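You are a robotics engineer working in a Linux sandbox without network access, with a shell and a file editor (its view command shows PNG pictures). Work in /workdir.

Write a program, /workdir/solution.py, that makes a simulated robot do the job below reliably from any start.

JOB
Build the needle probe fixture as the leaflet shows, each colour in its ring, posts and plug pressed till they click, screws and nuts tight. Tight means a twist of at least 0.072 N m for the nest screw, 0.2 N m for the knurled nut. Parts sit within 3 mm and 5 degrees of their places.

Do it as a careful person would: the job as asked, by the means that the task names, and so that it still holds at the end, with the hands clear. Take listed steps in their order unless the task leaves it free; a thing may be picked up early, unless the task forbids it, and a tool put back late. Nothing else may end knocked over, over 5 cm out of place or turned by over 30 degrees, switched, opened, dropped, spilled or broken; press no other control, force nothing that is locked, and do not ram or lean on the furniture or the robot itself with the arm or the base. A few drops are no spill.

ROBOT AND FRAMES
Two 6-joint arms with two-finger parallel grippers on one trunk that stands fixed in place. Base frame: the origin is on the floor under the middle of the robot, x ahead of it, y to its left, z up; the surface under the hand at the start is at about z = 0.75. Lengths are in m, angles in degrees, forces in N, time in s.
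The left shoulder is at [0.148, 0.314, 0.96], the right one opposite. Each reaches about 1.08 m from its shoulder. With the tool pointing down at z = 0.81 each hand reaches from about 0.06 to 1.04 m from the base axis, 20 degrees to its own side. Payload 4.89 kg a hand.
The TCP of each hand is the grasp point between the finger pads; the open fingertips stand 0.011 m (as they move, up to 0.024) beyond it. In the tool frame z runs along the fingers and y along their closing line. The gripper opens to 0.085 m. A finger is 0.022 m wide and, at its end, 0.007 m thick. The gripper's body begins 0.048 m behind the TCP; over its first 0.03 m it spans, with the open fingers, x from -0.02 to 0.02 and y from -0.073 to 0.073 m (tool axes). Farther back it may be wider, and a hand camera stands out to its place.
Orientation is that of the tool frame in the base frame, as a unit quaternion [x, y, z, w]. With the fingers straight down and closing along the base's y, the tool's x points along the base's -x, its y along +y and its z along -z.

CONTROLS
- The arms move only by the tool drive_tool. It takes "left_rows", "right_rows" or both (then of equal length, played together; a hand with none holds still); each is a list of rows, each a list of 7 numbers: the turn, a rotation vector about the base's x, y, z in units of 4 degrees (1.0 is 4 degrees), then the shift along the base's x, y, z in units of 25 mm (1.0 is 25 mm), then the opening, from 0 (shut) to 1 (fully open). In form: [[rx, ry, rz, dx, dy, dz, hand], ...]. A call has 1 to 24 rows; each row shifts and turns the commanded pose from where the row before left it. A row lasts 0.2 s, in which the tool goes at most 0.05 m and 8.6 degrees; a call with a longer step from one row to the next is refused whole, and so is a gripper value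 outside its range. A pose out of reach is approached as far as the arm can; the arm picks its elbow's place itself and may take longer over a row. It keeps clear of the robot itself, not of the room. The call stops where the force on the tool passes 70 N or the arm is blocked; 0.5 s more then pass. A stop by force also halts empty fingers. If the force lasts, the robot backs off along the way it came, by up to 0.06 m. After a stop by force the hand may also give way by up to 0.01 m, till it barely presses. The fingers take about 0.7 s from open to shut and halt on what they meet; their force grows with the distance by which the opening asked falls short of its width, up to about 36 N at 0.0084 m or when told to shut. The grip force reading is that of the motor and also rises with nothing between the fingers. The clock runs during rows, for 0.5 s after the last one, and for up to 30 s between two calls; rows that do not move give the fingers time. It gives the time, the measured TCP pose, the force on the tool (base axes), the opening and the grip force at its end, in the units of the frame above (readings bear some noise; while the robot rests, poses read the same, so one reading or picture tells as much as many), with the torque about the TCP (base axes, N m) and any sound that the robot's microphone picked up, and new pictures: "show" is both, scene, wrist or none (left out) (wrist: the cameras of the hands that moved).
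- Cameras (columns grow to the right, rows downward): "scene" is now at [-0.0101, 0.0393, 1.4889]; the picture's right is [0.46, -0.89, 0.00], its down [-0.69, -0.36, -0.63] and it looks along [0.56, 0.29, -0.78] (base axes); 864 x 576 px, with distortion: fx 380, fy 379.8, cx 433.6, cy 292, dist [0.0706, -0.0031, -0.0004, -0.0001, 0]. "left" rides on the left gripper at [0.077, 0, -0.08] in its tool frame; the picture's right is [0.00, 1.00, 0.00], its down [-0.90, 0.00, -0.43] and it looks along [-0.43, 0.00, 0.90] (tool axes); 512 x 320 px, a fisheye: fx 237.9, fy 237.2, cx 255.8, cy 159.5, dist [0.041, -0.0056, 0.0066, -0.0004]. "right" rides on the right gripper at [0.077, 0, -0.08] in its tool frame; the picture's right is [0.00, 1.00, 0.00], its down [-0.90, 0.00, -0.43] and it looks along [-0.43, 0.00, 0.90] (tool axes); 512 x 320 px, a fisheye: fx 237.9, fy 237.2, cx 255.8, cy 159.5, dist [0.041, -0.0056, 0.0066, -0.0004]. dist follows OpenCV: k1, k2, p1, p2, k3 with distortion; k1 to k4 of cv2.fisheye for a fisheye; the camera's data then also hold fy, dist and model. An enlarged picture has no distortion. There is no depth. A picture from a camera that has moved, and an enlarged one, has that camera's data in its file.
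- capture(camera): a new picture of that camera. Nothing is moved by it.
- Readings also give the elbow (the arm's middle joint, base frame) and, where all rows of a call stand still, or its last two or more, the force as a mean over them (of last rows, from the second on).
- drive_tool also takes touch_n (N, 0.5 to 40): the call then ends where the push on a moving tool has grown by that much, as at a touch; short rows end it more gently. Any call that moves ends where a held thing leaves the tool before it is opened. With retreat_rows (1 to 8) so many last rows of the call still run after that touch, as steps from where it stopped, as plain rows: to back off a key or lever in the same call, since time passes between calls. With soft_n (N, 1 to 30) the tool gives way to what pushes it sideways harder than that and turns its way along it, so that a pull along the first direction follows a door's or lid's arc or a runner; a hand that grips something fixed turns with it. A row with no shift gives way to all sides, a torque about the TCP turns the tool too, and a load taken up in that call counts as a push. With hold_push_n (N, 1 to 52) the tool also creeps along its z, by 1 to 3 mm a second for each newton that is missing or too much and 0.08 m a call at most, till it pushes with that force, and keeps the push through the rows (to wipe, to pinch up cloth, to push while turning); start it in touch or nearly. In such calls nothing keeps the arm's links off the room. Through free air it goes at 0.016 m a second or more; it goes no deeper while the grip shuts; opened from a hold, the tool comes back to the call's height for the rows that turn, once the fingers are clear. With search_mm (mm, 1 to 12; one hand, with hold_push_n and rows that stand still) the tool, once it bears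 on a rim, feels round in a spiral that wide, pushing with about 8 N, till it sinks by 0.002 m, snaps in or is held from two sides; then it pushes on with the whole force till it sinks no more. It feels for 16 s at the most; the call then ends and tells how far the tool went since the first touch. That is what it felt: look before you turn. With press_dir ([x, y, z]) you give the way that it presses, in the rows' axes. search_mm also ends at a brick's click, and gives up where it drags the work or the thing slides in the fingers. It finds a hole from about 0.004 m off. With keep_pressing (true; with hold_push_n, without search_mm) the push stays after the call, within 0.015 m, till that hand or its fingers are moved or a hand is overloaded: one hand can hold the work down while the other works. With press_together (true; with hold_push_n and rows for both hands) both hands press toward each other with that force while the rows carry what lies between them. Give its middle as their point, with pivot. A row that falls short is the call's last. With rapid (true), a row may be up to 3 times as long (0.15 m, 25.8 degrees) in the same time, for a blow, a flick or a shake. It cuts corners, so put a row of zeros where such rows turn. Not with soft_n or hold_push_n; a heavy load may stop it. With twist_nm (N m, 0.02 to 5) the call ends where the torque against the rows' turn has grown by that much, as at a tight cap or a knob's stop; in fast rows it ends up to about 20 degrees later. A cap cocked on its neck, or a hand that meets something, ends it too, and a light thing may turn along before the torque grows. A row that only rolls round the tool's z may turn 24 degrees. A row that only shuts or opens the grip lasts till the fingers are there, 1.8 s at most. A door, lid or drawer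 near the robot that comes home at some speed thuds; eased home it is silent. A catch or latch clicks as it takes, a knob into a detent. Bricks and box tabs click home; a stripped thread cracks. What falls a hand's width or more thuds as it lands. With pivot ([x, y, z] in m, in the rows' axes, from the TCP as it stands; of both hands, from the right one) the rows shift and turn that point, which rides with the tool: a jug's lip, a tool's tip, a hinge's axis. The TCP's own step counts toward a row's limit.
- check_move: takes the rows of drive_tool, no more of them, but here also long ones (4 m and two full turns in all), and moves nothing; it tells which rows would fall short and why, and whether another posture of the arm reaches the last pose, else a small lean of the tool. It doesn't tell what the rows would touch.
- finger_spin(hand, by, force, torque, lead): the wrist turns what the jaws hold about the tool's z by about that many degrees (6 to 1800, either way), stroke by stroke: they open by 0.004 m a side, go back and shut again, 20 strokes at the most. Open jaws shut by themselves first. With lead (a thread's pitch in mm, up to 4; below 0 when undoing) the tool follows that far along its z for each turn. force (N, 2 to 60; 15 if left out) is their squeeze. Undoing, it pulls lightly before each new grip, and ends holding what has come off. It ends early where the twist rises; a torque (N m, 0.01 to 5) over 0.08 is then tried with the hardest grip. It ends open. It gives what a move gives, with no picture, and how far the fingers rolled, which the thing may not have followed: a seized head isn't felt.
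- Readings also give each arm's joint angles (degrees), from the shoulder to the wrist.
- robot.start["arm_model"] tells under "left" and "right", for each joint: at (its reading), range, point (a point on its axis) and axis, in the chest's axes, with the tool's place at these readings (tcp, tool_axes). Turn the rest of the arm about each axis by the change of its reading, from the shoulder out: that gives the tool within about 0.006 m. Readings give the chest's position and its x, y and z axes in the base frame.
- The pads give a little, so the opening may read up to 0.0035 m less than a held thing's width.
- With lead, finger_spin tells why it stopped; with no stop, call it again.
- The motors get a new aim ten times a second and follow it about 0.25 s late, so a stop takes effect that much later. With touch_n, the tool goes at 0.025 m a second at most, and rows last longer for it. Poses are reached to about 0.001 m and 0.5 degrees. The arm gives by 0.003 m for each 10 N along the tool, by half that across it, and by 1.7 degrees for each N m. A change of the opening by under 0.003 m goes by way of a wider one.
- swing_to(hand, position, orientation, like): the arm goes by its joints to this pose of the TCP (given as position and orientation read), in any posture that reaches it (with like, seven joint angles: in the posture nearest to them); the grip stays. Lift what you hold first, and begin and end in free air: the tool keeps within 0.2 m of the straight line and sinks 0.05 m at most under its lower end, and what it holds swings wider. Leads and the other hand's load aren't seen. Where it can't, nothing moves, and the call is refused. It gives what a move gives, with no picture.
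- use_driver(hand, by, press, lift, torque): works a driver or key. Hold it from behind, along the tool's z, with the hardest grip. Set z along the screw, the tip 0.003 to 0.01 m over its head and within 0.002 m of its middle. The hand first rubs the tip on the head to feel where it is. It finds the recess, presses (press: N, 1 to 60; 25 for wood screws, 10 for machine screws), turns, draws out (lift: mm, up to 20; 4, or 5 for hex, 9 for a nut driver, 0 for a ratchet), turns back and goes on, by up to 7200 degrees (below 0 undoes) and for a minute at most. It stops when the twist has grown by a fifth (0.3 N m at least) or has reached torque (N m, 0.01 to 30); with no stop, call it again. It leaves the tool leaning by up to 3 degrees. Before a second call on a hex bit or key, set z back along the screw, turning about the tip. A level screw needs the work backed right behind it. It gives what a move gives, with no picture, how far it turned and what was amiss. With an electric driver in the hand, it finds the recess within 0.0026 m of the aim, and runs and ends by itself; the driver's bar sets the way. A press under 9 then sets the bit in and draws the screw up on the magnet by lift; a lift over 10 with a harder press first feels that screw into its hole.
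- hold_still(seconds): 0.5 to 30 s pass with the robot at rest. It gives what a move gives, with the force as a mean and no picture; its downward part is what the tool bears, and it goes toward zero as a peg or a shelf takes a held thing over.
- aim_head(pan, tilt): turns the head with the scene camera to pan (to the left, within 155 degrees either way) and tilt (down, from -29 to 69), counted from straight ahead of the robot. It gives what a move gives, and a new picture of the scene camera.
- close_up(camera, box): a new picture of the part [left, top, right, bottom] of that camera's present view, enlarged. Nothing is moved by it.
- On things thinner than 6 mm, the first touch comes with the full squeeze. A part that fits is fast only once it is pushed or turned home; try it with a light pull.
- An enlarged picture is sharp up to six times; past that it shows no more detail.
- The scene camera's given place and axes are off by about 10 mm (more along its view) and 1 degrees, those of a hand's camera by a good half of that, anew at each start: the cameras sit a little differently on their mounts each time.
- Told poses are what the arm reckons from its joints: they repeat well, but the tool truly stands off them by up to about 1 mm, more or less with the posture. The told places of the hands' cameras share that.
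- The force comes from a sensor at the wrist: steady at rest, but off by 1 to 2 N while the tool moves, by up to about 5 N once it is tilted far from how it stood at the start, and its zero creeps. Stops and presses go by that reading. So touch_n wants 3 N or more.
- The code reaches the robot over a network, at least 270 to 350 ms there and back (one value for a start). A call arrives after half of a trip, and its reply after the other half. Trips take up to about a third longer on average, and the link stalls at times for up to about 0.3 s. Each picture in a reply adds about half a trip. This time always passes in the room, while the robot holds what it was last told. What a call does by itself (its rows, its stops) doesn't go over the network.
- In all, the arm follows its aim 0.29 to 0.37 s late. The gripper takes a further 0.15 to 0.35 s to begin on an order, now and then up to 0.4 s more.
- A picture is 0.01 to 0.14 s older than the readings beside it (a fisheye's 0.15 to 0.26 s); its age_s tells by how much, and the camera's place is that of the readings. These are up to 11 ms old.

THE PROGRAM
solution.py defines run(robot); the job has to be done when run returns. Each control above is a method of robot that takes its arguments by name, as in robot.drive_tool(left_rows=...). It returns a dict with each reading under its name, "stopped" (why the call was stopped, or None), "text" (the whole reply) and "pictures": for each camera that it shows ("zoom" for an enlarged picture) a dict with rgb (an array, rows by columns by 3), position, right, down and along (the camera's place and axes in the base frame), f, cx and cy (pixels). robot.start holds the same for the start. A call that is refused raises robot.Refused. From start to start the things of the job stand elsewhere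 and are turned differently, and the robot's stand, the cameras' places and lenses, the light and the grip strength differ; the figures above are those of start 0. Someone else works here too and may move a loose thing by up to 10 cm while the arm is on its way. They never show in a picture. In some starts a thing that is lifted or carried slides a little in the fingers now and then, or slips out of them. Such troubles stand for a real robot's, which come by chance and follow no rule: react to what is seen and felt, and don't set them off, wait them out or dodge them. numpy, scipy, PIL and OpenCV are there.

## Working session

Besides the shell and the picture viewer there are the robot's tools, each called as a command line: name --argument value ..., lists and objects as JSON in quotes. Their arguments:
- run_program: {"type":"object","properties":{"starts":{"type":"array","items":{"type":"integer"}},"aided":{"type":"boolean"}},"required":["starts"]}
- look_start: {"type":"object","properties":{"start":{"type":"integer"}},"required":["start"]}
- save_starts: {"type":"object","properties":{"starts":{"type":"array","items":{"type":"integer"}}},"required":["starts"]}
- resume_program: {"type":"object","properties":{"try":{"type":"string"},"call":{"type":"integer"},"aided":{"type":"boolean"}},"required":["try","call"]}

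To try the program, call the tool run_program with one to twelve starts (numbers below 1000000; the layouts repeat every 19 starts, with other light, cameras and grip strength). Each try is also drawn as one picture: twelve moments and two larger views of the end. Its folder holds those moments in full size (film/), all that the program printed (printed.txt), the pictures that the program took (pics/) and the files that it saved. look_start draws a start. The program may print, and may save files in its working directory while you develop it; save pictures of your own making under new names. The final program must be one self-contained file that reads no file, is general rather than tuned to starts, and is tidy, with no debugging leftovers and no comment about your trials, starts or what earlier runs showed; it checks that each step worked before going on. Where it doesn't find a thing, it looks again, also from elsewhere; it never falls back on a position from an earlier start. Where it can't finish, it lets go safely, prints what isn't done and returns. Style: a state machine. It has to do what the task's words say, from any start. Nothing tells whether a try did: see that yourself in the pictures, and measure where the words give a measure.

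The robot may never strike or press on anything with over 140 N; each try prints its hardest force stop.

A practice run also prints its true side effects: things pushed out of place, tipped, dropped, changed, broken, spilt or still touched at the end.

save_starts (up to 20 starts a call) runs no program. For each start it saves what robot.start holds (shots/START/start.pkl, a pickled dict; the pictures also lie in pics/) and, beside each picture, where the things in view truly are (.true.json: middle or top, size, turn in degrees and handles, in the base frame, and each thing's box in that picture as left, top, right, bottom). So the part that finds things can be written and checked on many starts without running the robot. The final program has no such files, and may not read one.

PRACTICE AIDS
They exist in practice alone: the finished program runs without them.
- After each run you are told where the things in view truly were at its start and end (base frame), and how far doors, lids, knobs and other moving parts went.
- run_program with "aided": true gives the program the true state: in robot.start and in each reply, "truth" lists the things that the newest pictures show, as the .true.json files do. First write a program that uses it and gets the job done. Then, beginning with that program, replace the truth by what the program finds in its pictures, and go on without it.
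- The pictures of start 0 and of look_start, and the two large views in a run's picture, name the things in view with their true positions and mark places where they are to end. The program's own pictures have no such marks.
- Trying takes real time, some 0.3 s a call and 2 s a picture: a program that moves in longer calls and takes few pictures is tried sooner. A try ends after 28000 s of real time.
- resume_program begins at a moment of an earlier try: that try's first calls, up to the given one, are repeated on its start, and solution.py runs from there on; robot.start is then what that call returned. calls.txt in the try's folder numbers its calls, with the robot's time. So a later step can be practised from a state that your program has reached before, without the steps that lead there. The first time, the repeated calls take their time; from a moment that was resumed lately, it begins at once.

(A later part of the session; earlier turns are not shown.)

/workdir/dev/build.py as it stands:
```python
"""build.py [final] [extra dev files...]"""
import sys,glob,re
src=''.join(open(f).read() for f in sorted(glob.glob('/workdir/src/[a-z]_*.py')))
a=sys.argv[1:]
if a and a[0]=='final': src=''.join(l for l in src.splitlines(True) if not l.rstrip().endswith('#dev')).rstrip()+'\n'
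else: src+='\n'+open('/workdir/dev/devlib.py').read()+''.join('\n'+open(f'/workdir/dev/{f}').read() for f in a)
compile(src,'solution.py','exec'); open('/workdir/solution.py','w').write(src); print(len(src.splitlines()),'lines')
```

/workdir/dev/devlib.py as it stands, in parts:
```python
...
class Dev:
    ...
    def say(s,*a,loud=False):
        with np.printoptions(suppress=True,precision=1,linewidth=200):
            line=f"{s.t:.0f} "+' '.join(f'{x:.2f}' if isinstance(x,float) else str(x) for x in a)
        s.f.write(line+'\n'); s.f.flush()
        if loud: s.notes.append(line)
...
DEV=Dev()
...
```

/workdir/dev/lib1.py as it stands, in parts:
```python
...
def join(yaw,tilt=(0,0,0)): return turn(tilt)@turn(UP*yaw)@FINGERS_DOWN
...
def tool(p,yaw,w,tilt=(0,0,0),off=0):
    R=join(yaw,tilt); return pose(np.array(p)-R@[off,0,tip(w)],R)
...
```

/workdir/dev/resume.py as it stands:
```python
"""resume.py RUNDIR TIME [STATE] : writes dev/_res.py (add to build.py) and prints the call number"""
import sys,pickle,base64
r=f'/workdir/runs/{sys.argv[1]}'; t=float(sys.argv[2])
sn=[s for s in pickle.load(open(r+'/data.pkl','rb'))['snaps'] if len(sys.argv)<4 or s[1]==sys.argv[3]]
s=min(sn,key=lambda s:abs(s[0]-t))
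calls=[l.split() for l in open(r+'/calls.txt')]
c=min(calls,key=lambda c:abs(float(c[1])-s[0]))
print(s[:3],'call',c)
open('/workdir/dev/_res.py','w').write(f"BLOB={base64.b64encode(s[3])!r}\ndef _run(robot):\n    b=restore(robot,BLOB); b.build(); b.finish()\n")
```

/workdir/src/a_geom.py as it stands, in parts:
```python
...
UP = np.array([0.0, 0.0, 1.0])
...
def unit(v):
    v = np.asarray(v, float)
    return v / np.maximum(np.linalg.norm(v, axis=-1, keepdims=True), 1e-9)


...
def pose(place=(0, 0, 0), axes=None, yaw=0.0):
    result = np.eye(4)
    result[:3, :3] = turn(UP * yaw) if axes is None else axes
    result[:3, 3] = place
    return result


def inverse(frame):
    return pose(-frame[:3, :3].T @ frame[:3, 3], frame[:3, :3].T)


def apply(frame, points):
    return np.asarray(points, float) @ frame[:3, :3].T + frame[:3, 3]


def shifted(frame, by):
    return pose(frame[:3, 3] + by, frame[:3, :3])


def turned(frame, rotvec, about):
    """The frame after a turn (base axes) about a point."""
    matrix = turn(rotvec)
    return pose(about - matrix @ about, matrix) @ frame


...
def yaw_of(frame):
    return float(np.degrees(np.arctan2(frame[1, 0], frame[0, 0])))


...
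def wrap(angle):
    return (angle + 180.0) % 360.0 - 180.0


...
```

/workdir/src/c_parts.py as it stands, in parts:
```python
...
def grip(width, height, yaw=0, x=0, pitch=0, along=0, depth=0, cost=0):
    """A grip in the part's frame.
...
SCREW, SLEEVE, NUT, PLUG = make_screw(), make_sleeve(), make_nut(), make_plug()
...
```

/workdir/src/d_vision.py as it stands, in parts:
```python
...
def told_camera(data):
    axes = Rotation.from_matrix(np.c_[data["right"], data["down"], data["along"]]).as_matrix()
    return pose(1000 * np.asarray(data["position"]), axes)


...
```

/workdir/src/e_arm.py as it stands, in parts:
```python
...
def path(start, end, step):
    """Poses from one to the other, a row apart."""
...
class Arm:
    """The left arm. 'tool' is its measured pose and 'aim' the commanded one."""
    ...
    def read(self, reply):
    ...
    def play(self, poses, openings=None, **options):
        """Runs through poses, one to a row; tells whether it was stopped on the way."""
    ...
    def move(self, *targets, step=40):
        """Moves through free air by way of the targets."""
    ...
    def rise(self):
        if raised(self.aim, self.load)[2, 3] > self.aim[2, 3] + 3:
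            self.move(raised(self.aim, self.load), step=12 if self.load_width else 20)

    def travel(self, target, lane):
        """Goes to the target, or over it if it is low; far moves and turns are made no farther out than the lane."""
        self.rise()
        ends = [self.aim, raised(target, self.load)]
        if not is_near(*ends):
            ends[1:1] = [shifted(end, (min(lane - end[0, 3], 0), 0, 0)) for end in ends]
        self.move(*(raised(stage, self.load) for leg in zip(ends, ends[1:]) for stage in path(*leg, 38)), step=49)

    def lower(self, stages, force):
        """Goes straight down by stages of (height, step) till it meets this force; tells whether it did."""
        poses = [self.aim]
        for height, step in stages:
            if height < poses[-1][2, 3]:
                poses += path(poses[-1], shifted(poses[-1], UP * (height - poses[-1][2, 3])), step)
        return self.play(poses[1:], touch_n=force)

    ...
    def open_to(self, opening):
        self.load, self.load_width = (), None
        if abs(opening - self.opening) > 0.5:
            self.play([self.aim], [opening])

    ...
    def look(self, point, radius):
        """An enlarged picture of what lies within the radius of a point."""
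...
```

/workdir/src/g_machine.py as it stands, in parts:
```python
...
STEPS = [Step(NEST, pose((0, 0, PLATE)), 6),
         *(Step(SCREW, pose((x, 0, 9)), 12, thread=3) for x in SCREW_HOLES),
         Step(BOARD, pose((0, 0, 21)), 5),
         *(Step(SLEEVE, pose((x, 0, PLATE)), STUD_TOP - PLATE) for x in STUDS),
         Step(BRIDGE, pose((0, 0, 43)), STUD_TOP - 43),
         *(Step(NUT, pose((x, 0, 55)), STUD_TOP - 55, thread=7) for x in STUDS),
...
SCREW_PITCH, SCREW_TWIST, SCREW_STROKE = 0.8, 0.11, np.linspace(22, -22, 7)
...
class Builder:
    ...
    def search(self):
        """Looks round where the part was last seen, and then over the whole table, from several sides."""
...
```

```bash
cd /workdir/dev; cat > x1.py <<'E'
def mkarm(robot):
    A=np.array
    lens={'rgb':np.zeros((320,512,0)),'position': A([0.3777, 0.5468, 1.1394]), 'right': A([ 0.0033,  1.    , -0.0014]), 'down': A([ 0.9032, -0.0023,  0.4292]), 'along': A([ 0.4292, -0.0027, -0.9032]), 'f': 237.9, 'cx': 255.8, 'cy': 159.5, 'fy': 237.2, 'dist': A([ 0.041 , -0.0056,  0.0066, -0.0004])}
    class R: start=dict(robot.start,pictures={'left':lens})
    arm=Arm(R); arm.robot=robot
    arm.mount=inverse(pose((454.7,546.7,1059.9),Rotation.from_quat([0.001, 1.0, 0.0, -0.001]).as_matrix()))@told_camera(lens)
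    arm.mount_error=A([[1.0, -0.00093, -0.00027, -3.80465], [0.00093, 0.99998, 0.00571, 5.32637], [0.00026, -0.00571, 0.99998, -9.01571], [0.0, 0.0, 0.0, 1.0]])
    return arm,pose((679.333,349.029,749.095),yaw=-90.116)
def _run(robot):
    arm,base=mkarm(robot)
    goal=base@STEPS[1].place; axis=goal[:3,3]
    hold=goal@pose(yaw=180)@SCREW.grips[0].tool
    DEV.say('nominal z',hold[2,3],loud=True)
    def M(n=3):
        v=[]
        for _ in range(n): arm.read(robot.hold_still(seconds=0.5)); v.append(arm.moment[2])
        return np.mean(v)
    loose=12
    def strokes(h,n):
        out=[]
        st=[turned(shifted(hold,UP*h),UP*a,axis) for a in SCREW_STROKE]
        for _ in range(n):
            arm.play([arm.aim,*st[::-1]],[loose]*8)
            DEV.tag=f'h{h}'; arm.look(axis+UP*15,10)
            arm.open_to(0); m0=M(2); z=arm.tool[2,3]-hold[2,3]
            arm.play(st[1:]); out.append(f'{M()-m0:.3f} z{z:.1f} w{arm.width:.1f}')
        DEV.say('h',h,' | '.join(out),loud=True)
    strokes(0.8,5); strokes(0.4,3); strokes(0.0,3); strokes(1.5,2)
    arm.open_to(loose); arm.rise()
    stud=apply(base,(85,0,0))
    for name,g in (('full',grip(8,55)),('corner',grip(8,67,pitch=0,along=8.5))):
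        t=pose(stud,yaw=-90)@g.tool
        arm.opening=20; arm.travel(t,700); arm.lower([(t[2,3],5)],5); out=[]
        st=[turned(t,UP*a,stud) for a in np.linspace(0,-44,7)]
        arm.open_to(0); m0=M()
        arm.play(st[1:]); out.append(M()-m0); arm.play(st[::-1]); out.append(M()-m0)
        DEV.say(name,arm.width,[round(o,3) for o in out],loud=True)
        arm.open_to(20); arm.rise()
E
python3 build.py x1.py
```

```text
1690 lines
```

resume_program --try "012_start18" --call 153

```text
start 18: the program ran to its end; ended at 550 s after 109 calls; force stops 0; side effects: nj screw0 is still touched; picture: runs/013_start18/film.png
truly, at the start (base frame, m): board nest middle [0.464, 0.456, 0.756], turned -38.0 degrees; target board middle [0.446, 0.582, 0.758], turned -21.0 degrees; probe bridge middle [0.797, 0.657, 0.764], turned 163.0 degrees; red needle probe middle [0.653, 0.17, 0.783], turned -89.0 degrees; yellow needle probe middle [0.612, 0.133, 0.783], turned -89.0 degrees; green needle probe middle [0.654, 0.098, 0.783], turned -89.0 degrees; white needle probe middle [0.61, 0.205, 0.783], turned -89.0 degrees; black needle probe middle [0.612, 0.097, 0.783], turned -89.0 degrees; green needle probe middle [0.652, 0.206, 0.783], turned -89.0 degrees; red needle probe middle [0.611, 0.169, 0.783], turned -89.0 degrees; yellow needle probe middle [0.654, 0.134, 0.783], turned -89.0 degrees; spacer sleeve middle [0.837, 0.361, 0.765], turned -25.0 degrees; spacer sleeve middle [0.712, 0.794, 0.765], turned 23.0 degrees; knurled nut middle [0.595, -0.028, 0.757], turned 180.0 degrees; knurled nut middle [0.489, 0.016, 0.757], turned 12.0 degrees; red binding post middle [0.711, -0.002, 0.765], turned 65.0 degrees
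truly, at the end (base frame, m): board nest middle [0.68, 0.349, 0.77], turned 90.0 degrees; target board middle [0.446, 0.582, 0.758], turned -21.0 degrees; probe bridge middle [0.797, 0.657, 0.764], turned 163.0 degrees; red needle probe middle [0.653, 0.17, 0.783], turned -89.0 degrees; yellow needle probe middle [0.612, 0.133, 0.783], turned -89.0 degrees; green needle probe middle [0.654, 0.098, 0.783], turned -89.0 degrees; white needle probe middle [0.61, 0.205, 0.783], turned -89.0 degrees; black needle probe middle [0.612, 0.097, 0.783], turned -89.0 degrees; green needle probe middle [0.652, 0.206, 0.783], turned -89.0 degrees; red needle probe middle [0.611, 0.169, 0.783], turned -89.0 degrees; yellow needle probe middle [0.654, 0.134, 0.783], turned -89.0 degrees; spacer sleeve middle [0.837, 0.361, 0.765], turned -25.0 degrees; nest screw middle [0.679, 0.406, 0.767], turned -137.0 degrees; knurled nut middle [0.595, -0.028, 0.757], turned 180.0 degrees; knurled nut middle [0.489, 0.016, 0.757], turned 12.0 degrees; red binding post middle [0.711, -0.002, 0.765], turned 65.0 degrees
380 nominal z 796.05
451 h 0.80 -0.010 z1.1 w8.6 | -0.022 z1.2 w8.6 | -0.025 z3.7 w0.0 | -0.003 z3.7 w0.0 | -0.010 z3.7 w0.0
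493 h 0.40 0.000 z0.5 w8.6 | 0.005 z0.7 w8.6 | 0.040 z0.6 w8.6
536 h 0.00 0.022 z0.7 w8.6 | 0.018 z0.4 w8.6 | 0.035 z0.5 w8.6
549 Traceback (most recent call last):
  File "solution.py", line 1649, in run
    try: _run(robot)
         ~~~~^^^^^^^
  File "solution.py", line 1680, in _run
    strokes(0.8,5); strokes(0.4,3); strokes(0.0,3); strokes(1.5,2)
                                                    ~~~~~~~^^^^^^^
  File "solution.py", line 1675, in strokes
    arm.play([arm.aim,*st[::-1]],[loose]*8)
    ~~~~~~~~^^^^^^^^^^^^^^^^^^^^^^^^^^^^^^^
  File "solution.py", line 860, in play
    self.read(self.robot.drive_tool(left_rows=np.round(rows, 6).tolist(), **options))
              ~~~~~~~~~~~~~~~~~~~~~^^^^^^^^^^^^^^^^^^^^^^^^^^^^^^^^^^^^^^^^^^^^^^^^^
           ~~~~~~~~~~~~^^
Refused: row 2 steps farther than a row can; nothing moved

sim 549 real 642 cpu 2
```

```bash
cd /workdir/dev; python3 show.py 13_18 all 4 384; sed -n '1,45p' ../runs/013_start18/trace.txt | cut -c1-220; tail -22 ../runs/013_start18/trace.txt | head -8| cut -c1-330
```

```text
380      . [679.6 407.1 796.4] y68 l15 w8.6 g28.7 F[-0.6, -1.2, -0.8] M[0.01, -0.06, -0.02] 
380 nominal z 796.05
383      . [679.1 406.6 797.2] y112 l15 w11.5 g0.1 F[-0.1, 0.2, -0.7] M[-0.01, 0.0, 0.0] 
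383    pic 0 h0.8
385      . [678.5 406.5 797.2] y112 l15 w8.6 g28.6 F[-2.3, -0.3, -0.6] M[-0.09, 0.09, 0.01] 
386      . [678.5 406.5 797.2] y112 l15 w8.6 g28.9 F[-2.3, -0.4, -0.2] M[-0.07, 0.08, 0.02] 
387      . [678.5 406.5 797.2] y112 l15 w8.6 g28.6 F[-2.6, -0.4, -0.3] M[-0.07, 0.04, 0.0] 
390      . [679.3 406.6 797. ] y68 l15 w8.6 g28.9 F[-3.7, -2.1, -0.7] M[0.0, 0.03, -0.02] 
391      . [679.4 406.7 797. ] y68 l15 w8.6 g28.5 F[-3.5, -1.9, -0.7] M[-0.01, 0.07, 0.0] 
392      . [679.4 406.7 797. ] y68 l15 w8.6 g28.6 F[-3.5, -1.8, -0.8] M[-0.03, 0.08, 0.0] 
393      . [679.4 406.7 797. ] y68 l15 w8.6 g29.1 F[-3.3, -1.8, -0.7] M[-0.03, 0.09, 0.0] 
397      . [679.  406.8 797.3] y112 l15 w12.2 g0.0 F[-0.1, 0.3, -0.9] M[-0.04, 0.01, -0.01] 
397    pic 1 h0.8
399      . [678.3 406.3 797.3] y112 l15 w8.3 g28.9 F[-2.5, -0.8, -0.7] M[0.0, 0.08, -0.01] 
400      . [678.3 406.3 797.3] y112 l15 w8.3 g28.7 F[-3.0, -0.7, -0.5] M[-0.06, 0.09, 0.01] 
402      . [678.4 406.3 797.3] y112 l15 w8.6 g28.4 F[-3.0, -0.8, -0.6] M[-0.04, 0.05, -0.02] 
404      . [679.4 406.5 797.3] y68 l15 w8.6 g28.9 F[-3.6, -2.2, -0.7] M[0.01, 0.08, 0.02] 
405      . [679.5 406.6 797.3] y68 l15 w8.6 g29.2 F[-4.3, -2.0, -0.7] M[0.02, 0.04, -0.04] 
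406      . [679.5 406.6 797.3] y68 l15 w8.6 g29.0 F[-3.7, -1.7, -0.9] M[0.0, 0.07, -0.01] 
408      . [679.5 406.6 797.4] y68 l15 w8.6 g29.2 F[-3.8, -1.7, -0.8] M[0.04, 0.04, -0.03] 
411      . [678.8 406.7 797.6] y112 l15 w11.5 g0.1 F[-0.1, 0.2, -0.7] M[-0.01, 0.02, -0.01] 
411    pic 2 h0.8
413      . [679.  406.  799.8] y112 l15 w0.0 g18.7 F[-1.5, -1.8, 4.9] M[-0.1, 0.03, -0.01] 
414      . [679.  406.  799.8] y112 l15 w0.0 g19.6 F[-1.1, -1.9, 4.9] M[-0.1, 0.06, 0.0] 
415      . [679.1 406.  799.8] y112 l15 w0.0 g19.2 F[-1.1, -1.8, 4.8] M[-0.11, 0.05, -0.01] 
418      . [681.  406.7 799.7] y68 l15 w0.0 g18.9 F[-0.4, -0.8, 3.8] M[-0.01, -0.07, -0.02] 
419      . [681.  406.7 799.7] y68 l15 w0.0 g19.1 F[-0.5, -0.8, 4.1] M[-0.01, -0.07, -0.03] 
420      . [681.  406.7 799.7] y68 l15 w0.0 g18.4 F[-0.6, -0.8, 4.0] M[-0.01, -0.09, -0.03] 
421      . [681.  406.7 799.7] y68 l15 w0.0 g19.3 F[-0.5, -0.7, 4.1] M[-0.02, -0.07, -0.03] 
425      . [679.4 406.5 797.9] y112 l15 w11.9 g0.1 F[-0.2, 0.4, -0.9] M[-0.04, -0.01, -0.01] 
425    pic 3 h0.8
428      . [679.1 405.8 799.9] y112 l15 w0.0 g19.1 F[-1.4, -1.4, 5.0] M[-0.15, 0.03, -0.02] 
429      . [679.1 405.8 799.8] y112 l15 w0.0 g18.6 F[-1.6, -1.6, 5.1] M[-0.12, 0.0, -0.03] 
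430      . [679.1 405.8 799.8] y112 l15 w0.0 g19.3 F[-1.4, -1.6, 5.1] M[-0.12, 0.03, -0.01] 
432      . [681.  406.6 799.8] y68 l15 w0.0 g19.0 F[1.5, -2.1, 6.0] M[-0.11, -0.07, -0.01] 
434      . [680.9 406.6 799.8] y68 l15 w0.0 g19.0 F[1.5, 0.0, 4.3] M[0.0, -0.1, -0.03] 
435      . [680.9 406.6 799.8] y68 l15 w0.0 g19.0 F[1.4, 0.0, 4.5] M[0.01, -0.09, -0.02] 
436      . [680.8 406.6 799.8] y68 l15 w0.0 g19.1 F[1.4, -0.2, 4.4] M[0.02, -0.1, -0.02] 
440      . [679.5 406.7 797.6] y112 l15 w11.9 g0.1 F[0.3, 0.2, -0.7] M[-0.02, 0.07, 0.01] 
440    pic 4 h0.8
442      . [679.1 405.7 799.9] y112 l15 w0.0 g19.1 F[-1.5, -1.6, 5.4] M[-0.13, 0.07, 0.0] 
444      . [679.2 405.7 799.9] y112 l15 w0.0 g18.8 F[-1.4, -2.0, 5.6] M[-0.11, 0.05, -0.01] 
445      . [679.2 405.7 799.8] y112 l15 w0.0 g18.9 F[-1.3, -1.7, 5.7] M[-0.14, 0.03, -0.01] 
447      . [680.9 406.6 799.8] y68 l15 w0.0 g19.1 F[1.6, -1.6, 3.8] M[0.01, -0.09, -0.01] 
449      . [680.7 406.7 799.7] y68 l15 w0.0 g18.7 F[1.3, -1.3, 4.0] M[0.03, -0.08, -0.01] 
548      . [680.3 406.4 800. ] y97 l15 w0.0 g23.3 F[-0.5, 0.3, -0.2] M[-0.02, -0.02, -0.04] 
549      . [680.3 406.4 800. ] y97 l15 w0.0 g23.6 F[-0.3, 0.4, -0.1] M[-0.04, -0.02, -0.03] 
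549 Traceback (most recent call last):
  File "solution.py", line 1649, in run
    try: _run(robot)
         ~~~~^^^^^^^
  File "solution.py", line 1680, in _run
    strokes(0.8,5); strokes(0.4,3); strokes(0.0,3); strokes(1.5,2)
```

View /tmp/a.png

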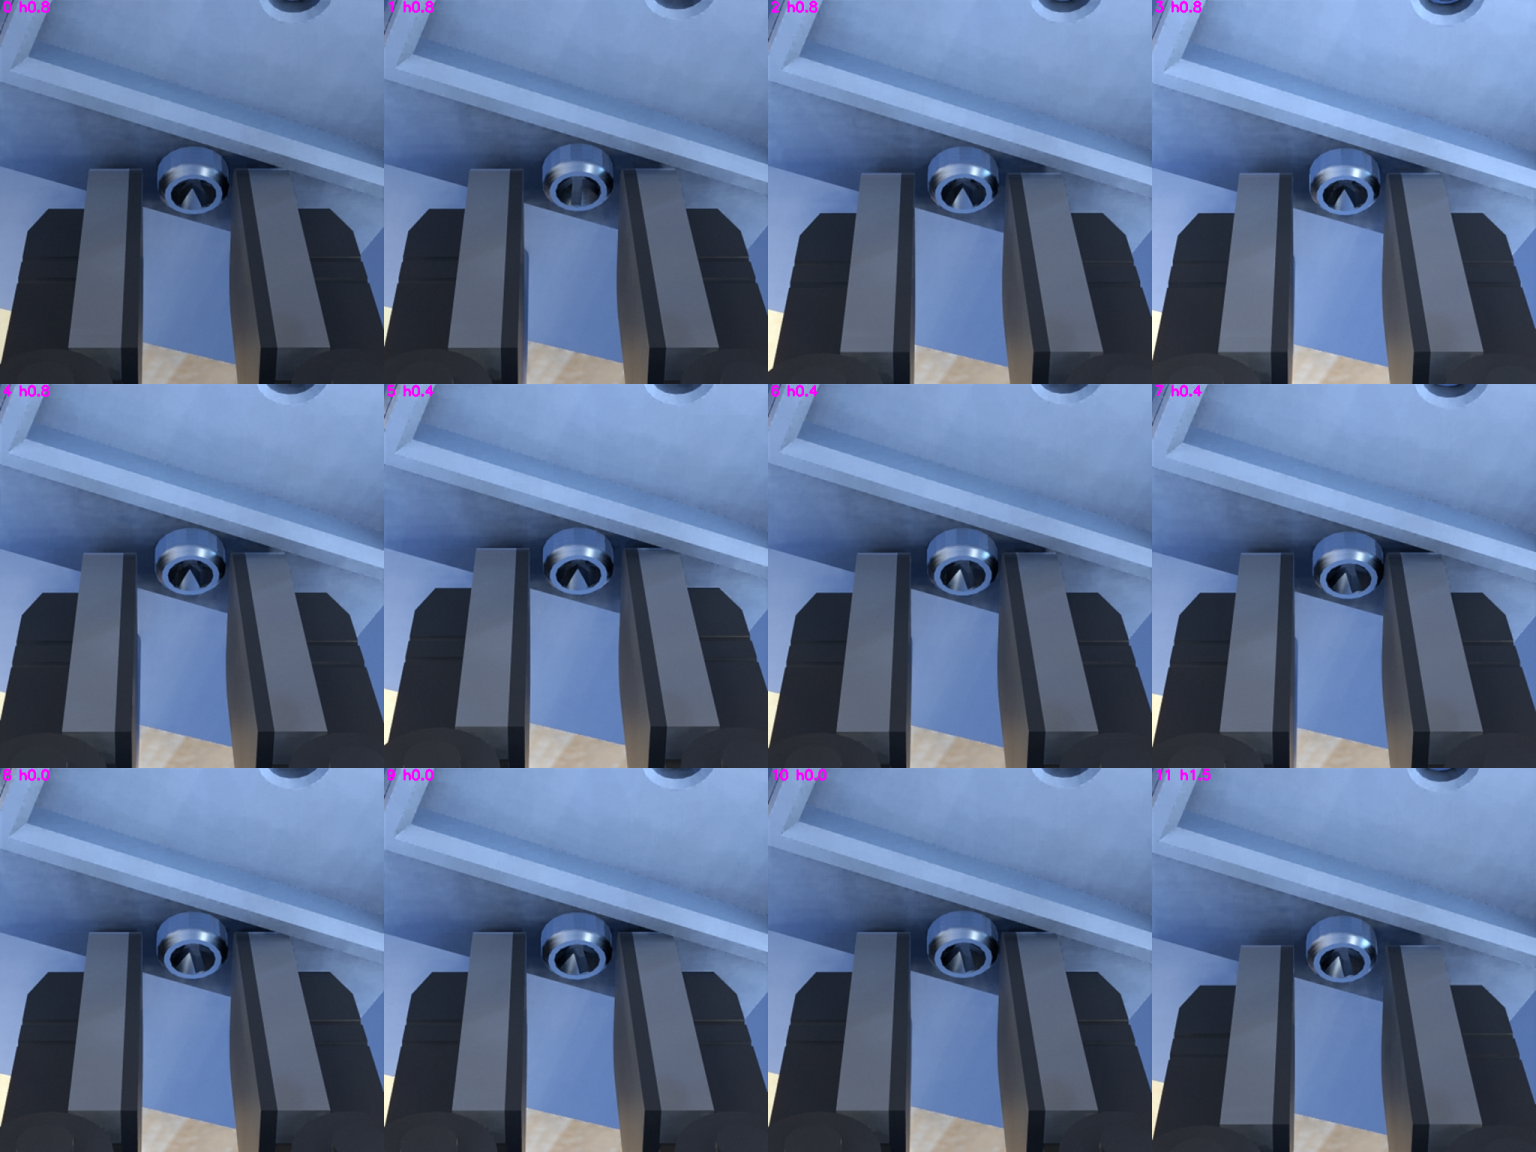

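```bash
cd /workdir/dev; python3 - <<'E'
s=open('x1.py').read()
open('x0.py','w').write(s[:s.index('def _run')])
E
cat > x1.py <<'E'
def _run(robot):
    arm,base=mkarm(robot)
    goal=base@STEPS[1].place; axis=goal[:3,3]
    def M(n=3):
        v=[arm.moment[2]]
        for _ in range(n): arm.read(robot.hold_still(seconds=0.5)); v.append(arm.moment[2])
        return np.array(v)
    def ang():
        arm.look(axis+UP*15,10)
        return [t.get('turn',t) for t in DEV.truth if 'screw' in t['name']]
    loose=12
    arm.open_to(loose); DEV.say(ang(),loud=True); arm.rise()
    stud=apply(base,(85,0,0))
    for name,g in (('full',grip(8,55)),('tip',grip(8,66)),('corner',grip(8,66,pitch=0,along=8.5))):
        t=pose(stud,yaw=-90)@g.tool
        arm.opening=20; arm.travel(t,700); arm.lower([(t[2,3],5)],5); out=[]
        st=[turned(t,UP*a,stud) for a in np.linspace(0,-44,7)]
        arm.open_to(0); out.append(M(2)*100)
        arm.play(st[1:]); out.append(M(2)*100); arm.play(st[::-1]); out.append(M(2)*100)
        DEV.say(name,arm.width,*out,loud=True)
        arm.open_to(20); arm.rise()
    hold=goal@pose(yaw=180)@grip(8.8,12.3,pitch=5,along=5).tool
    arm.opening=loose; arm.travel(hold,700); arm.lower([(hold[2,3]+6,10),(hold[2,3]-3,0.7)],4)
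    DEV.say('touch',arm.tool[2,3]-hold[2,3],arm.text[-300:],loud=True)
    for h in (0.6,0.6,0.6,0.6,0.6,0.6,0.6,0.2,0.2,0.2,-0.3,-0.3,-0.3):
        st=[turned(shifted(hold,UP*h),UP*a,axis) for a in np.linspace(11,-11,5)]
        arm.play([arm.aim,*path(arm.aim,st[0],5)],[loose]*8)
        DEV.tag=f'h{h}'; a=ang()
        arm.open_to(0); m0=M(1); z=arm.tool[2,3]-hold[2,3]
        arm.play(st[1:]); DEV.say(h,a,m0*100,M(1)*100,f'z{z:.1f} w{arm.width:.1f}',loud=True)
    arm.open_to(loose); DEV.say(ang(),loud=True); arm.rise()
E
python3 build.py x0.py x1.py; cat ../shots/18/pics/000_scene.true.json | head -30 | tr -d ' \n' | cut -c1-400
```

```text
1692 lines
{"time_s":0.0,"things":[{"name":"boardnest","centre":[0.464,0.456,0.756],"size":[0.13,0.058,0.013],"yaw":-38.0,"tilt":0,"foot_top_z":[0.75,0.763],"box":[322,300,373,333]},{"name":"targetboard","centre":[0.446,0.582,0.758],"size":[0.086,0.05,0.016],"yaw":-21.0,"tilt":0,"foot_top_z":[0.75,0.766],"box":[289,298,324,324]},{"name":"probebridge","centre":[0.797,0.657,0.764],"size":[0.196,0.056,0.012],"y
```

resume_program --try "012_start18" --call 153 --aided true

```text
start 18: the program ran to its end; ended at 583 s after 126 calls; force stops 0; side effects: none; picture: runs/014_start18/film.png
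truly, at the start (base frame, m): board nest middle [0.464, 0.456, 0.756], turned -38.0 degrees; target board middle [0.446, 0.582, 0.758], turned -21.0 degrees; probe bridge middle [0.797, 0.657, 0.764], turned 163.0 degrees; red needle probe middle [0.653, 0.17, 0.783], turned -89.0 degrees; yellow needle probe middle [0.612, 0.133, 0.783], turned -89.0 degrees; green needle probe middle [0.654, 0.098, 0.783], turned -89.0 degrees; white needle probe middle [0.61, 0.205, 0.783], turned -89.0 degrees; black needle probe middle [0.612, 0.097, 0.783], turned -89.0 degrees; green needle probe middle [0.652, 0.206, 0.783], turned -89.0 degrees; red needle probe middle [0.611, 0.169, 0.783], turned -89.0 degrees; yellow needle probe middle [0.654, 0.134, 0.783], turned -89.0 degrees; spacer sleeve middle [0.837, 0.361, 0.765], turned -25.0 degrees; spacer sleeve middle [0.712, 0.794, 0.765], turned 23.0 degrees; knurled nut middle [0.595, -0.028, 0.757], turned 180.0 degrees; knurled nut middle [0.489, 0.016, 0.757], turned 12.0 degrees; red binding post middle [0.711, -0.002, 0.765], turned 65.0 degrees
truly, at the end (base frame, m): board nest middle [0.679, 0.349, 0.769], turned 89.0 degrees; probe bridge middle [0.797, 0.657, 0.764], turned 163.0 degrees; red needle probe middle [0.653, 0.17, 0.783], turned -89.0 degrees; yellow needle probe middle [0.612, 0.133, 0.783], turned -89.0 degrees; green needle probe middle [0.654, 0.098, 0.783], turned -89.0 degrees; white needle probe middle [0.61, 0.205, 0.783], turned -89.0 degrees; black needle probe middle [0.612, 0.097, 0.783], turned -89.0 degrees; green needle probe middle [0.652, 0.206, 0.783], turned -89.0 degrees; red needle probe middle [0.611, 0.169, 0.783], turned -89.0 degrees; yellow needle probe middle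 [0.654, 0.134, 0.783], turned -89.0 degrees; spacer sleeve middle [0.837, 0.361, 0.765], turned -25.0 degrees; nest screw middle [0.679, 0.406, 0.767], turned -135.0 degrees; knurled nut middle [0.595, -0.028, 0.757], turned 180.0 degrees; knurled nut middle [0.489, 0.016, 0.757], turned 12.0 degrees; red binding post middle [0.711, -0.002, 0.765], turned 65.0 degrees; black binding post middle [0.777, 0.435, 0.765], turned 72.0 degrees
.775]}] [-1.  0.] [0. 1.] z0.5 w8.6
498 0.60 [{'name': 'nest screw', 'centre': [0.679, 0.406, 0.767], 'size': [0.009, 0.009, 0.016], 'yaw': -94.0, 'tilt': 0, 'foot_top_z': [0.759, 0.775]}] [ 0. -1.] [1. 0.] z0.7 w8.6
507 0.60 [{'name': 'nest screw', 'centre': [0.679, 0.406, 0.767], 'size': [0.009, 0.009, 0.016], 'yaw': -116.0, 'tilt': 0, 'foot_top_z': [0.759, 0.775]}] [-2. -1.] [3. 2.] z0.8 w8.6
516 0.60 [{'name': 'nest screw', 'centre': [0.679, 0.406, 0.767], 'size': [0.009, 0.009, 0.016], 'yaw': -127.0, 'tilt': 0, 'foot_top_z': [0.759, 0.775]}] [1. 0.] [5. 1.] z0.4 w8.6
524 0.60 [{'name': 'nest screw', 'centre': [0.679, 0.406, 0.767], 'size': [0.009, 0.009, 0.016], 'yaw': -128.0, 'tilt': 0, 'foot_top_z': [0.759, 0.775]}] [1. 1.] [5. 0.] z0.3 w8.6
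533 0.20 [{'name': 'nest screw', 'centre': [0.679, 0.406, 0.767], 'size': [0.009, 0.009, 0.016], 'yaw': -129.0, 'tilt': 0, 'foot_top_z': [0.759, 0.775]}] [0. 2.] [3. 1.] z0.2 w8.6
542 0.20 [{'name': 'nest screw', 'centre': [0.679, 0.406, 0.767], 'size': [0.009, 0.009, 0.016], 'yaw': -129.0, 'tilt': 0, 'foot_top_z': [0.759, 0.775]}] [1. 2.] [-2. -4.] z0.2 w8.6
552 0.20 [{'name': 'nest screw', 'centre': [0.679, 0.406, 0.767], 'size': [0.009, 0.009, 0.016], 'yaw': -131.0, 'tilt': 0, 'foot_top_z': [0.759, 0.775]}] [0. 1.] [ 2. -1.] z0.6 w8.6
560 -0.30 [{'name': 'nest screw', 'centre': [0.679, 0.406, 0.767], 'size': [0.009, 0.009, 0.016], 'yaw': -131.0, 'tilt': 0, 'foot_top_z': [0.759, 0.775]}] [1. 3.] [ 2. -2.] z0.4 w8.6
570 -0.30 [{'name': 'nest screw', 'centre': [0.679, 0.406, 0.767], 'size': [0.009, 0.009, 0.016], 'yaw': -133.0, 'tilt': 0, 'foot_top_z': [0.759, 0.775]}] [1. 2.] [ 1. -2.] z0.5 w8.6
579 -0.30 [{'name': 'nest screw', 'centre': [0.679, 0.406, 0.767], 'size': [0.009, 0.009, 0.016], 'yaw': -133.0, 'tilt': 0, 'foot_top_z': [0.759, 0.775]}] [5. 5.] [ 1. -4.] z0.3 w8.6
581 [{'name': 'nest screw', 'centre': [0.679, 0.406, 0.767], 'size': [0.009, 0.009, 0.016], 'yaw': -135.0, 'tilt': 0, 'foot_top_z': [0.759, 0.775]}]
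sim 583 real 396 cpu 2
```

```bash
cd /workdir; grep -E "^[0-9]+ (full|tip|corner|touch|0.60)" runs/014_start18/trace.txt | sed 's/name.*yaw//;s/.tilt.*}//' | cut -c1-200; sed -n 8,18p runs/014_start18/trace.txt | cut -c1-170;  tail -50 runs/014_start18/trace.txt | cut -c1-140 | head -22
```

```text
406 full 7.60 [0. 3. 1.] [6. 1. 2.] [-6. -1.  2.]
426 tip 7.60 [1. 2. 1.] [7. 4. 6.] [-5. -4. -3.]
447 corner 7.60 [ 2. -1. -1.] [6. 3. 3.] [-3. -3.  1.]
463 touch 0.38 .0]
472 0.60 [{'': -29.0, ] [-2. -1.] [ 0. -2.] z0.7 w8.6
480 0.60 [{'': -50.0, ] [-1.  0.] [4. 2.] z0.4 w8.6
490 0.60 [{'': -72.0, ] [-1.  0.] [0. 1.] z0.5 w8.6
498 0.60 [{'': -94.0, ] [ 0. -1.] [1. 0.] z0.7 w8.6
507 0.60 [{'': -116.0, ] [-2. -1.] [3. 2.] z0.8 w8.6
516 0.60 [{'': -127.0, ] [1. 0.] [5. 1.] z0.4 w8.6
524 0.60 [{'': -128.0, ] [1. 1.] [5. 0.] z0.3 w8.6
394      . [679.5 263.6 828.7] y-90 l0 w7.6 g29.0 F[-1.4, 0.1, 0.2] M[-0.02, 0.03, 0.0] 
395      . [679.5 263.6 828.7] y-90 l0 w7.6 g29.1 F[-0.9, 0.2, -0.4] M[-0.06, 0.09, 0.03] 
396      . [679.5 263.6 828.7] y-90 l0 w7.6 g29.0 F[-1.6, 0.1, 0.0] M[-0.03, 0.01, 0.01] 
398      . [679.6 264.7 828.6] y-134 l0 w7.2 g29.1 F[0.2, 0.0, -0.6] M[-0.01, 0.0, 0.06] 
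400      . [679.6 264.7 828.6] y-134 l0 w7.2 g29.3 F[0.1, 0.3, -0.2] M[-0.03, 0.01, 0.01] 
401      . [679.6 264.7 828.6] y-134 l0 w7.2 g28.8 F[-0.3, 0.3, -0.4] M[-0.09, -0.03, 0.02] 
403      . [679.4 264.7 828.6] y-90 l0 w7.6 g28.5 F[-0.2, -0.2, -0.1] M[0.03, -0.02, -0.06] 
405      . [679.4 264.7 828.6] y-90 l0 w7.6 g29.1 F[0.1, -0.2, -0.3] M[0.01, -0.11, -0.01] 
406      . [679.4 264.7 828.6] y-90 l0 w7.6 g28.9 F[0.6, -0.2, -0.4] M[0.03, 0.06, 0.02] 
406 full 7.60 [0. 3. 1.] [6. 1. 2.] [-6. -1.  2.]
408      . [679.4 264.6 828.6] y-90 l0 w20.5 g0.0 F[0.0, 0.1, -0.6] M[-0.01, 0.0, 0.01] 
522      . [678.6 407.5 795.3] y101 l5 w8.6 g28.8 F[-2.4, 0.0, -0.7] M[-0.08, 0.06, 0.01] 
523      . [679.5 407.7 795.4] y79 l5 w8.6 g28.5 F[-3.4, -0.2, -0.1] M[-0.13, 0.03, 0.05] 
524      . [679.5 407.7 795.4] y79 l5 w8.6 g29.1 F[-3.1, -0.6, -0.7] M[-0.09, 0.12, 0.0] 
524 0.60 [{'name': 'nest screw', 'centre': [0.679, 0.406, 0.767], 'size': [0.009, 0.009, 0.016], 'yaw': -128.0, 'tilt': 0, 'foot_top_z': [0.
527      . [678.7 407.9 795.2] y101 l5 w11.5 g0.0 F[0.2, 0.5, -0.8] M[-0.08, 0.04, 0.01] 
527    pic 8 h0.2
529      . [678.3 407.8 795.2] y101 l5 w8.6 g28.8 F[-1.8, 0.1, -0.7] M[-0.07, 0.04, 0.0] 
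530      . [678.3 407.8 795.2] y101 l5 w8.6 g28.7 F[-2.0, 0.2, -0.6] M[-0.09, 0.06, 0.02] 
532      . [679.3 408.  795.4] y79 l5 w8.6 g29.3 F[-3.3, -0.1, -0.6] M[-0.11, 0.03, 0.03] 
533      . [679.3 408.  795.4] y79 l5 w8.6 g29.2 F[-3.2, 0.0, -0.7] M[-0.12, 0.02, 0.01] 
533 0.20 [{'name': 'nest screw', 'centre': [0.679, 0.406, 0.767], 'size': [0.009, 0.009, 0.016], 'yaw': -129.0, 'tilt': 0, 'foot_top_z': [0.
535      . [678.8 407.8 795.3] y101 l5 w11.5 g0.0 F[-0.2, 0.6, -0.7] M[-0.07, -0.01, -0.01] 
535    pic 9 h0.2
538      . [678.5 407.7 795.2] y101 l5 w8.6 g28.9 F[-2.1, 0.5, -0.7] M[-0.12, 0.02, 0.01] 
539      . [678.5 407.7 795.2] y101 l5 w8.6 g28.6 F[-2.4, 0.4, -0.7] M[-0.11, 0.0, 0.02] 
541      . [679.4 408.  795.3] y79 l5 w8.6 g29.2 F[-5.5, 0.2, -0.8] M[-0.11, 0.05, -0.02] 
542      . [679.4 408.  795.3] y79 l5 w8.6 g28.3 F[-4.8, 0.3, -0.7] M[-0.1, 0.1, -0.04] 
542 0.20 [{'name': 'nest screw', 'centre': [0.679, 0.406, 0.767], 'size': [0.009, 0.009, 0.016], 'yaw': -129.0, 'tilt': 0, 'foot_top_z': [0.
545      . [679.2 408.  795.4] y101 l5 w11.5 g0.1 F[-0.5, 0.7, -0.6] M[-0.1, -0.06, -0.01] 
545    pic 10 h0.2
547      . [678.3 407.8 795.6] y101 l5 w8.6 g28.8 F[-2.7, 0.1, -0.4] M[-0.06, 0.02, 0.0] 
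548      . [678.3 407.8 795.6] y101 l5 w8.6 g28.5 F[-2.8, 0.1, -0.2] M[-0.08, 0.02, 0.01] 
```

```bash
cd /workdir/dev; cat > x1.py <<'E'
def _run(robot):
    arm,base=mkarm(robot)
    goal=base@STEPS[1].place; axis=goal[:3,3]
    def ang():
        arm.look(axis+UP*15,10)
        return [t['yaw'] for t in DEV.truth if 'screw' in t['name']][0]
    loose=12
    arm.open_to(loose); arm.rise()
    stud=apply(base,(85,0,0))
    for name,g in (('full',grip(8,55)),('tip',grip(8,66))):
        t=pose(stud,yaw=-90)@g.tool
        arm.opening=12; arm.travel(t,700); arm.lower([(t[2,3],5)],5)
        for per in (8,23):
            out=[]
            for tw in (.06,.09,.12,.15,.2,.3):
                arm.open_to(0); t0=arm.aim
                stop=arm.play([t0@pose(yaw=per*k) for k in range(1,6 if per<10 else 3)],twist_nm=tw)
                out.append((tw,round(wrap(yaw_of(arm.tool)-yaw_of(t0))),stop))
                arm.open_to(12); arm.move(t)
                if not stop: break
            DEV.say(name,per,out,loud=True)
        arm.open_to(20); arm.rise()
    hold=goal@pose(yaw=180)@grip(8.8,12.3,pitch=5,along=5).tool
    arm.opening=loose; arm.travel(hold,700); arm.lower([(hold[2,3]+6,10),(hold[2,3]+.5,0.7)],4)
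    for n,reps in ((5,8),(4,3),(3,3),(2,4)):
        out=[]
        st=[turned(shifted(hold,UP*.5),UP*a,axis) for a in np.linspace(12,-12,n)]
        for _ in range(reps):
            arm.play([arm.aim,*path(arm.aim,st[0],5)],[loose]*8)
            arm.open_to(0)
            arm.play(st[1:],rapid=n<4); out.append(ang())
        DEV.say(n,out,loud=True)
    arm.open_to(loose); arm.rise()
E
python3 build.py x0.py x1.py
```

```text
1694 lines
```

resume_program --try "012_start18" --call 153 --aided true

```text
start 18: the program ran to its end; ended at 614 s after 139 calls; force stops 0; side effects: none; picture: runs/015_start18/film.png
truly, at the start (base frame, m): board nest middle [0.464, 0.456, 0.756], turned -38.0 degrees; target board middle [0.446, 0.582, 0.758], turned -21.0 degrees; probe bridge middle [0.797, 0.657, 0.764], turned 163.0 degrees; red needle probe middle [0.653, 0.17, 0.783], turned -89.0 degrees; yellow needle probe middle [0.612, 0.133, 0.783], turned -89.0 degrees; green needle probe middle [0.654, 0.098, 0.783], turned -89.0 degrees; white needle probe middle [0.61, 0.205, 0.783], turned -89.0 degrees; black needle probe middle [0.612, 0.097, 0.783], turned -89.0 degrees; green needle probe middle [0.652, 0.206, 0.783], turned -89.0 degrees; red needle probe middle [0.611, 0.169, 0.783], turned -89.0 degrees; yellow needle probe middle [0.654, 0.134, 0.783], turned -89.0 degrees; spacer sleeve middle [0.837, 0.361, 0.765], turned -25.0 degrees; spacer sleeve middle [0.712, 0.794, 0.765], turned 23.0 degrees; knurled nut middle [0.595, -0.028, 0.757], turned 180.0 degrees; knurled nut middle [0.489, 0.016, 0.757], turned 12.0 degrees; red binding post middle [0.711, -0.002, 0.765], turned 65.0 degrees
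truly, at the end (base frame, m): board nest middle [0.679, 0.349, 0.77], turned 89.0 degrees; probe bridge middle [0.797, 0.657, 0.764], turned 163.0 degrees; red needle probe middle [0.653, 0.17, 0.783], turned -89.0 degrees; yellow needle probe middle [0.612, 0.133, 0.783], turned -89.0 degrees; green needle probe middle [0.654, 0.098, 0.783], turned -89.0 degrees; white needle probe middle [0.61, 0.205, 0.783], turned -89.0 degrees; black needle probe middle [0.612, 0.097, 0.783], turned -89.0 degrees; green needle probe middle [0.652, 0.206, 0.783], turned -89.0 degrees; red needle probe middle [0.611, 0.169, 0.783], turned -89.0 degrees; yellow needle probe middle [0.654, 0.134, 0.783], turned -89.0 degrees; spacer sleeve middle [0.837, 0.361, 0.765], turned -25.0 degrees; nest screw middle [0.679, 0.405, 0.767], turned -134.0 degrees; knurled nut middle [0.595, -0.028, 0.757], turned 180.0 degrees; knurled nut middle [0.489, 0.016, 0.757], turned 12.0 degrees; red binding post middle [0.711, -0.002, 0.765], turned 65.0 degrees; black binding post middle [0.777, 0.435, 0.765], turned 72.0 degrees
412 full 8 [(0.06, -5, True), (0.09, -17, True), (0.12, -40, False)]
432 full 23 [(0.06, -17, True), (0.09, -23, True), (0.12, -46, False)]
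467 tip 8 [(0.06, -17, True), (0.09, -17, True), (0.12, -18, True), (0.15, -40, False)]
486 tip 23 [(0.06, -22, True), (0.09, -24, True), (0.12, -46, False)]
550 5 [-53.0, -76.0, -100.0, -124.0, -127.0, -128.0, -129.0, -130.0]
568 4 [-130.0, -132.0, -132.0]
587 3 [-133.0, -134.0, -134.0]
609 2 [-134.0, -134.0, -134.0, -134.0]
sim 613 real 332 cpu 2
```

```bash
cd /workdir/dev; cat > x1.py <<'E'
def _run(robot):
    arm,base=mkarm(robot)
    goal=base@STEPS[1].place; axis=goal[:3,3]
    def ang():
        arm.look(axis+UP*15,14)
        return [t['yaw'] for t in DEV.truth if 'screw' in t['name']]
    def F(): 
        import re
        return re.search(r'left_contact_force: (.*)',arm.text)[1]
    arm.open_to(12); arm.move(shifted(arm.aim,UP*15),step=5); arm.open_to(0)
    hold=goal@pose(yaw=180)@grip(0,16,pitch=10,along=5).tool
    side=hold[:3,1]
    DEV.say('side',side,hold[:3,0],loud=True)
    arm.move(shifted(hold,UP*10)); arm.lower([(hold[2,3]-3,1)],4); z0=arm.tool[2,3]-hold[2,3]
    DEV.say('touch',z0,ang(),loud=True)
    way=np.cross(-UP,hold[:3,0]); way=unit(way)
    for push in (5,5,10,10,20,20,30,30,40,40):
        d=push/2.65; L=4+push*.12
        a=shifted(hold,UP*(z0+2)-4*way)
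        arm.play(path(arm.aim,shifted(arm.aim,UP*(a[2,3]-arm.aim[2,3])),5)); arm.play(path(arm.aim,a,8))
        b=shifted(a,-UP*(2+d)); arm.play(path(a,b,4)); f0=F()
        arm.play(path(b,shifted(b,(4+L)*way),2)); f1=F()
        DEV.say(push,f0,f1,ang(),f'w{arm.width:.1f}',loud=True)
    arm.rise(); DEV.say(ang(),loud=True)
E
python3 build.py x0.py x1.py
```

```text
1685 lines
```

resume_program --try "012_start18" --call 153 --aided true

```text
start 18: the program ran to its end; ended at 464 s after 58 calls; force stops 0; side effects: none; picture: runs/016_start18/film.png
truly, at the start (base frame, m): board nest middle [0.464, 0.456, 0.756], turned -38.0 degrees; target board middle [0.446, 0.582, 0.758], turned -21.0 degrees; probe bridge middle [0.797, 0.657, 0.764], turned 163.0 degrees; red needle probe middle [0.653, 0.17, 0.783], turned -89.0 degrees; yellow needle probe middle [0.612, 0.133, 0.783], turned -89.0 degrees; green needle probe middle [0.654, 0.098, 0.783], turned -89.0 degrees; white needle probe middle [0.61, 0.205, 0.783], turned -89.0 degrees; black needle probe middle [0.612, 0.097, 0.783], turned -89.0 degrees; green needle probe middle [0.652, 0.206, 0.783], turned -89.0 degrees; red needle probe middle [0.611, 0.169, 0.783], turned -89.0 degrees; yellow needle probe middle [0.654, 0.134, 0.783], turned -89.0 degrees; spacer sleeve middle [0.837, 0.361, 0.765], turned -25.0 degrees; spacer sleeve middle [0.712, 0.794, 0.765], turned 23.0 degrees; knurled nut middle [0.595, -0.028, 0.757], turned 180.0 degrees; knurled nut middle [0.489, 0.016, 0.757], turned 12.0 degrees; red binding post middle [0.711, -0.002, 0.765], turned 65.0 degrees
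truly, at the end (base frame, m): board nest middle [0.669, 0.351, 0.77], turned 96.0 degrees; probe bridge middle [0.797, 0.657, 0.764], turned 163.0 degrees; red needle probe middle [0.653, 0.17, 0.783], turned -89.0 degrees; yellow needle probe middle [0.612, 0.133, 0.783], turned -89.0 degrees; green needle probe middle [0.654, 0.098, 0.783], turned -89.0 degrees; white needle probe middle [0.61, 0.205, 0.783], turned -89.0 degrees; black needle probe middle [0.612, 0.097, 0.783], turned -89.0 degrees; green needle probe middle [0.652, 0.206, 0.783], turned -89.0 degrees; red needle probe middle [0.611, 0.169, 0.783], turned -89.0 degrees; yellow needle probe middle [0.654, 0.134, 0.783], turned -89.0 degrees; spacer sleeve middle [0.837, 0.361, 0.765], turned -25.0 degrees; nest screw middle [0.664, 0.407, 0.767], turned -110.0 degrees; knurled nut middle [0.595, -0.028, 0.757], turned 180.0 degrees; knurled nut middle [0.489, 0.016, 0.757], turned 12.0 degrees; red binding post middle [0.711, -0.002, 0.765], turned 65.0 degrees; black binding post middle [0.777, 0.435, 0.765], turned 72.0 degrees
385 side [-1.  0.  0.] [-0.  -1.  -0.2]
390 touch 0.60 [-29.0]
396 5 [-0.8, 0.3, 3.5] [2.4, -0.4, 3.3] [-38.0] w0.0
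402 5 [-0.9, 0.1, 3.7] [2.3, -0.9, 3.2] [-49.0] w0.0
409 10 [-1.9, 0.2, 7.3] [3.8, -1.9, 7.2] [-73.0] w0.0
416 10 [-1.3, 0.5, 7.5] [7.0, -1.0, 6.4] [-104.0] w0.0
423 20 [-4.4, 0.7, 14.9] [8.7, -1.9, 12.7] [-110.0] w0.0
430 20 [-4.5, 0.5, 15.2] [7.8, -2.4, 12.7] [-111.0] w0.0
437 30 [-1.0, -0.2, 18.5] [20.3, -0.7, 13.9] [-111.0] w0.0
445 30 [-5.0, 0.8, 18.3] [15.2, 0.4, 12.5] [-110.0] w0.0
453 40 [-7.9, 3.8, 25.5] [13.6, 2.6, 22.3] [-111.0] w0.0
461 40 [-7.9, 3.4, 25.3] [12.4, 1.7, 20.1] [-110.0] w0.0
463 [-110.0]
sim 463 real 153 cpu 1
```

```bash
cd /workdir/dev; cat > x1.py <<'E'
def _run(robot):
    arm,base=mkarm(robot)
    goal=base@STEPS[1].place; axis=goal[:3,3]
    def ang():
        arm.look(axis+UP*15,10)
        return int([t['yaw'] for t in DEV.truth if 'screw' in t['name']][0])
    loose=12
    arm.open_to(loose); arm.move(shifted(arm.aim,UP*10),step=5)
    hold=goal@pose(yaw=180)@grip(8.8,12.3,pitch=8,along=6).tool
    arm.move(shifted(hold,UP*10)); arm.lower([(hold[2,3]-2,0.7)],4); h=arm.tool[2,3]-hold[2,3]
    DEV.say('touch',h,loud=True)
    st=[turned(shifted(hold,UP*(h+.2)),UP*a,axis) for a in np.linspace(16,-16,5)]
    def stroke(tw,shut=True):
        arm.play([arm.aim,*path(arm.aim,st[0],5)],[loose]*8)
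        if shut: arm.open_to(0)
        s=arm.play(st[1:],twist_nm=tw)
        return f"{tw}:{'S' if s else '-'}{ang() if shut else ''}"
    DEV.say('air',*[stroke(tw,False) for tw in (.02,.02,.02,.03,.03,.03,.04,.04)],loud=True)
    DEV.say('run',*[stroke(tw) for tw in (.03,.04,.04,.04,.05,.06,.07,.07,.08,.08,.09,.09,.1,.1,.11,.11,.08,.08,.09,.09,.1,.1)],loud=True)
    arm.open_to(loose); arm.rise()
E
python3 build.py x0.py x1.py
```

```text
1681 lines
```

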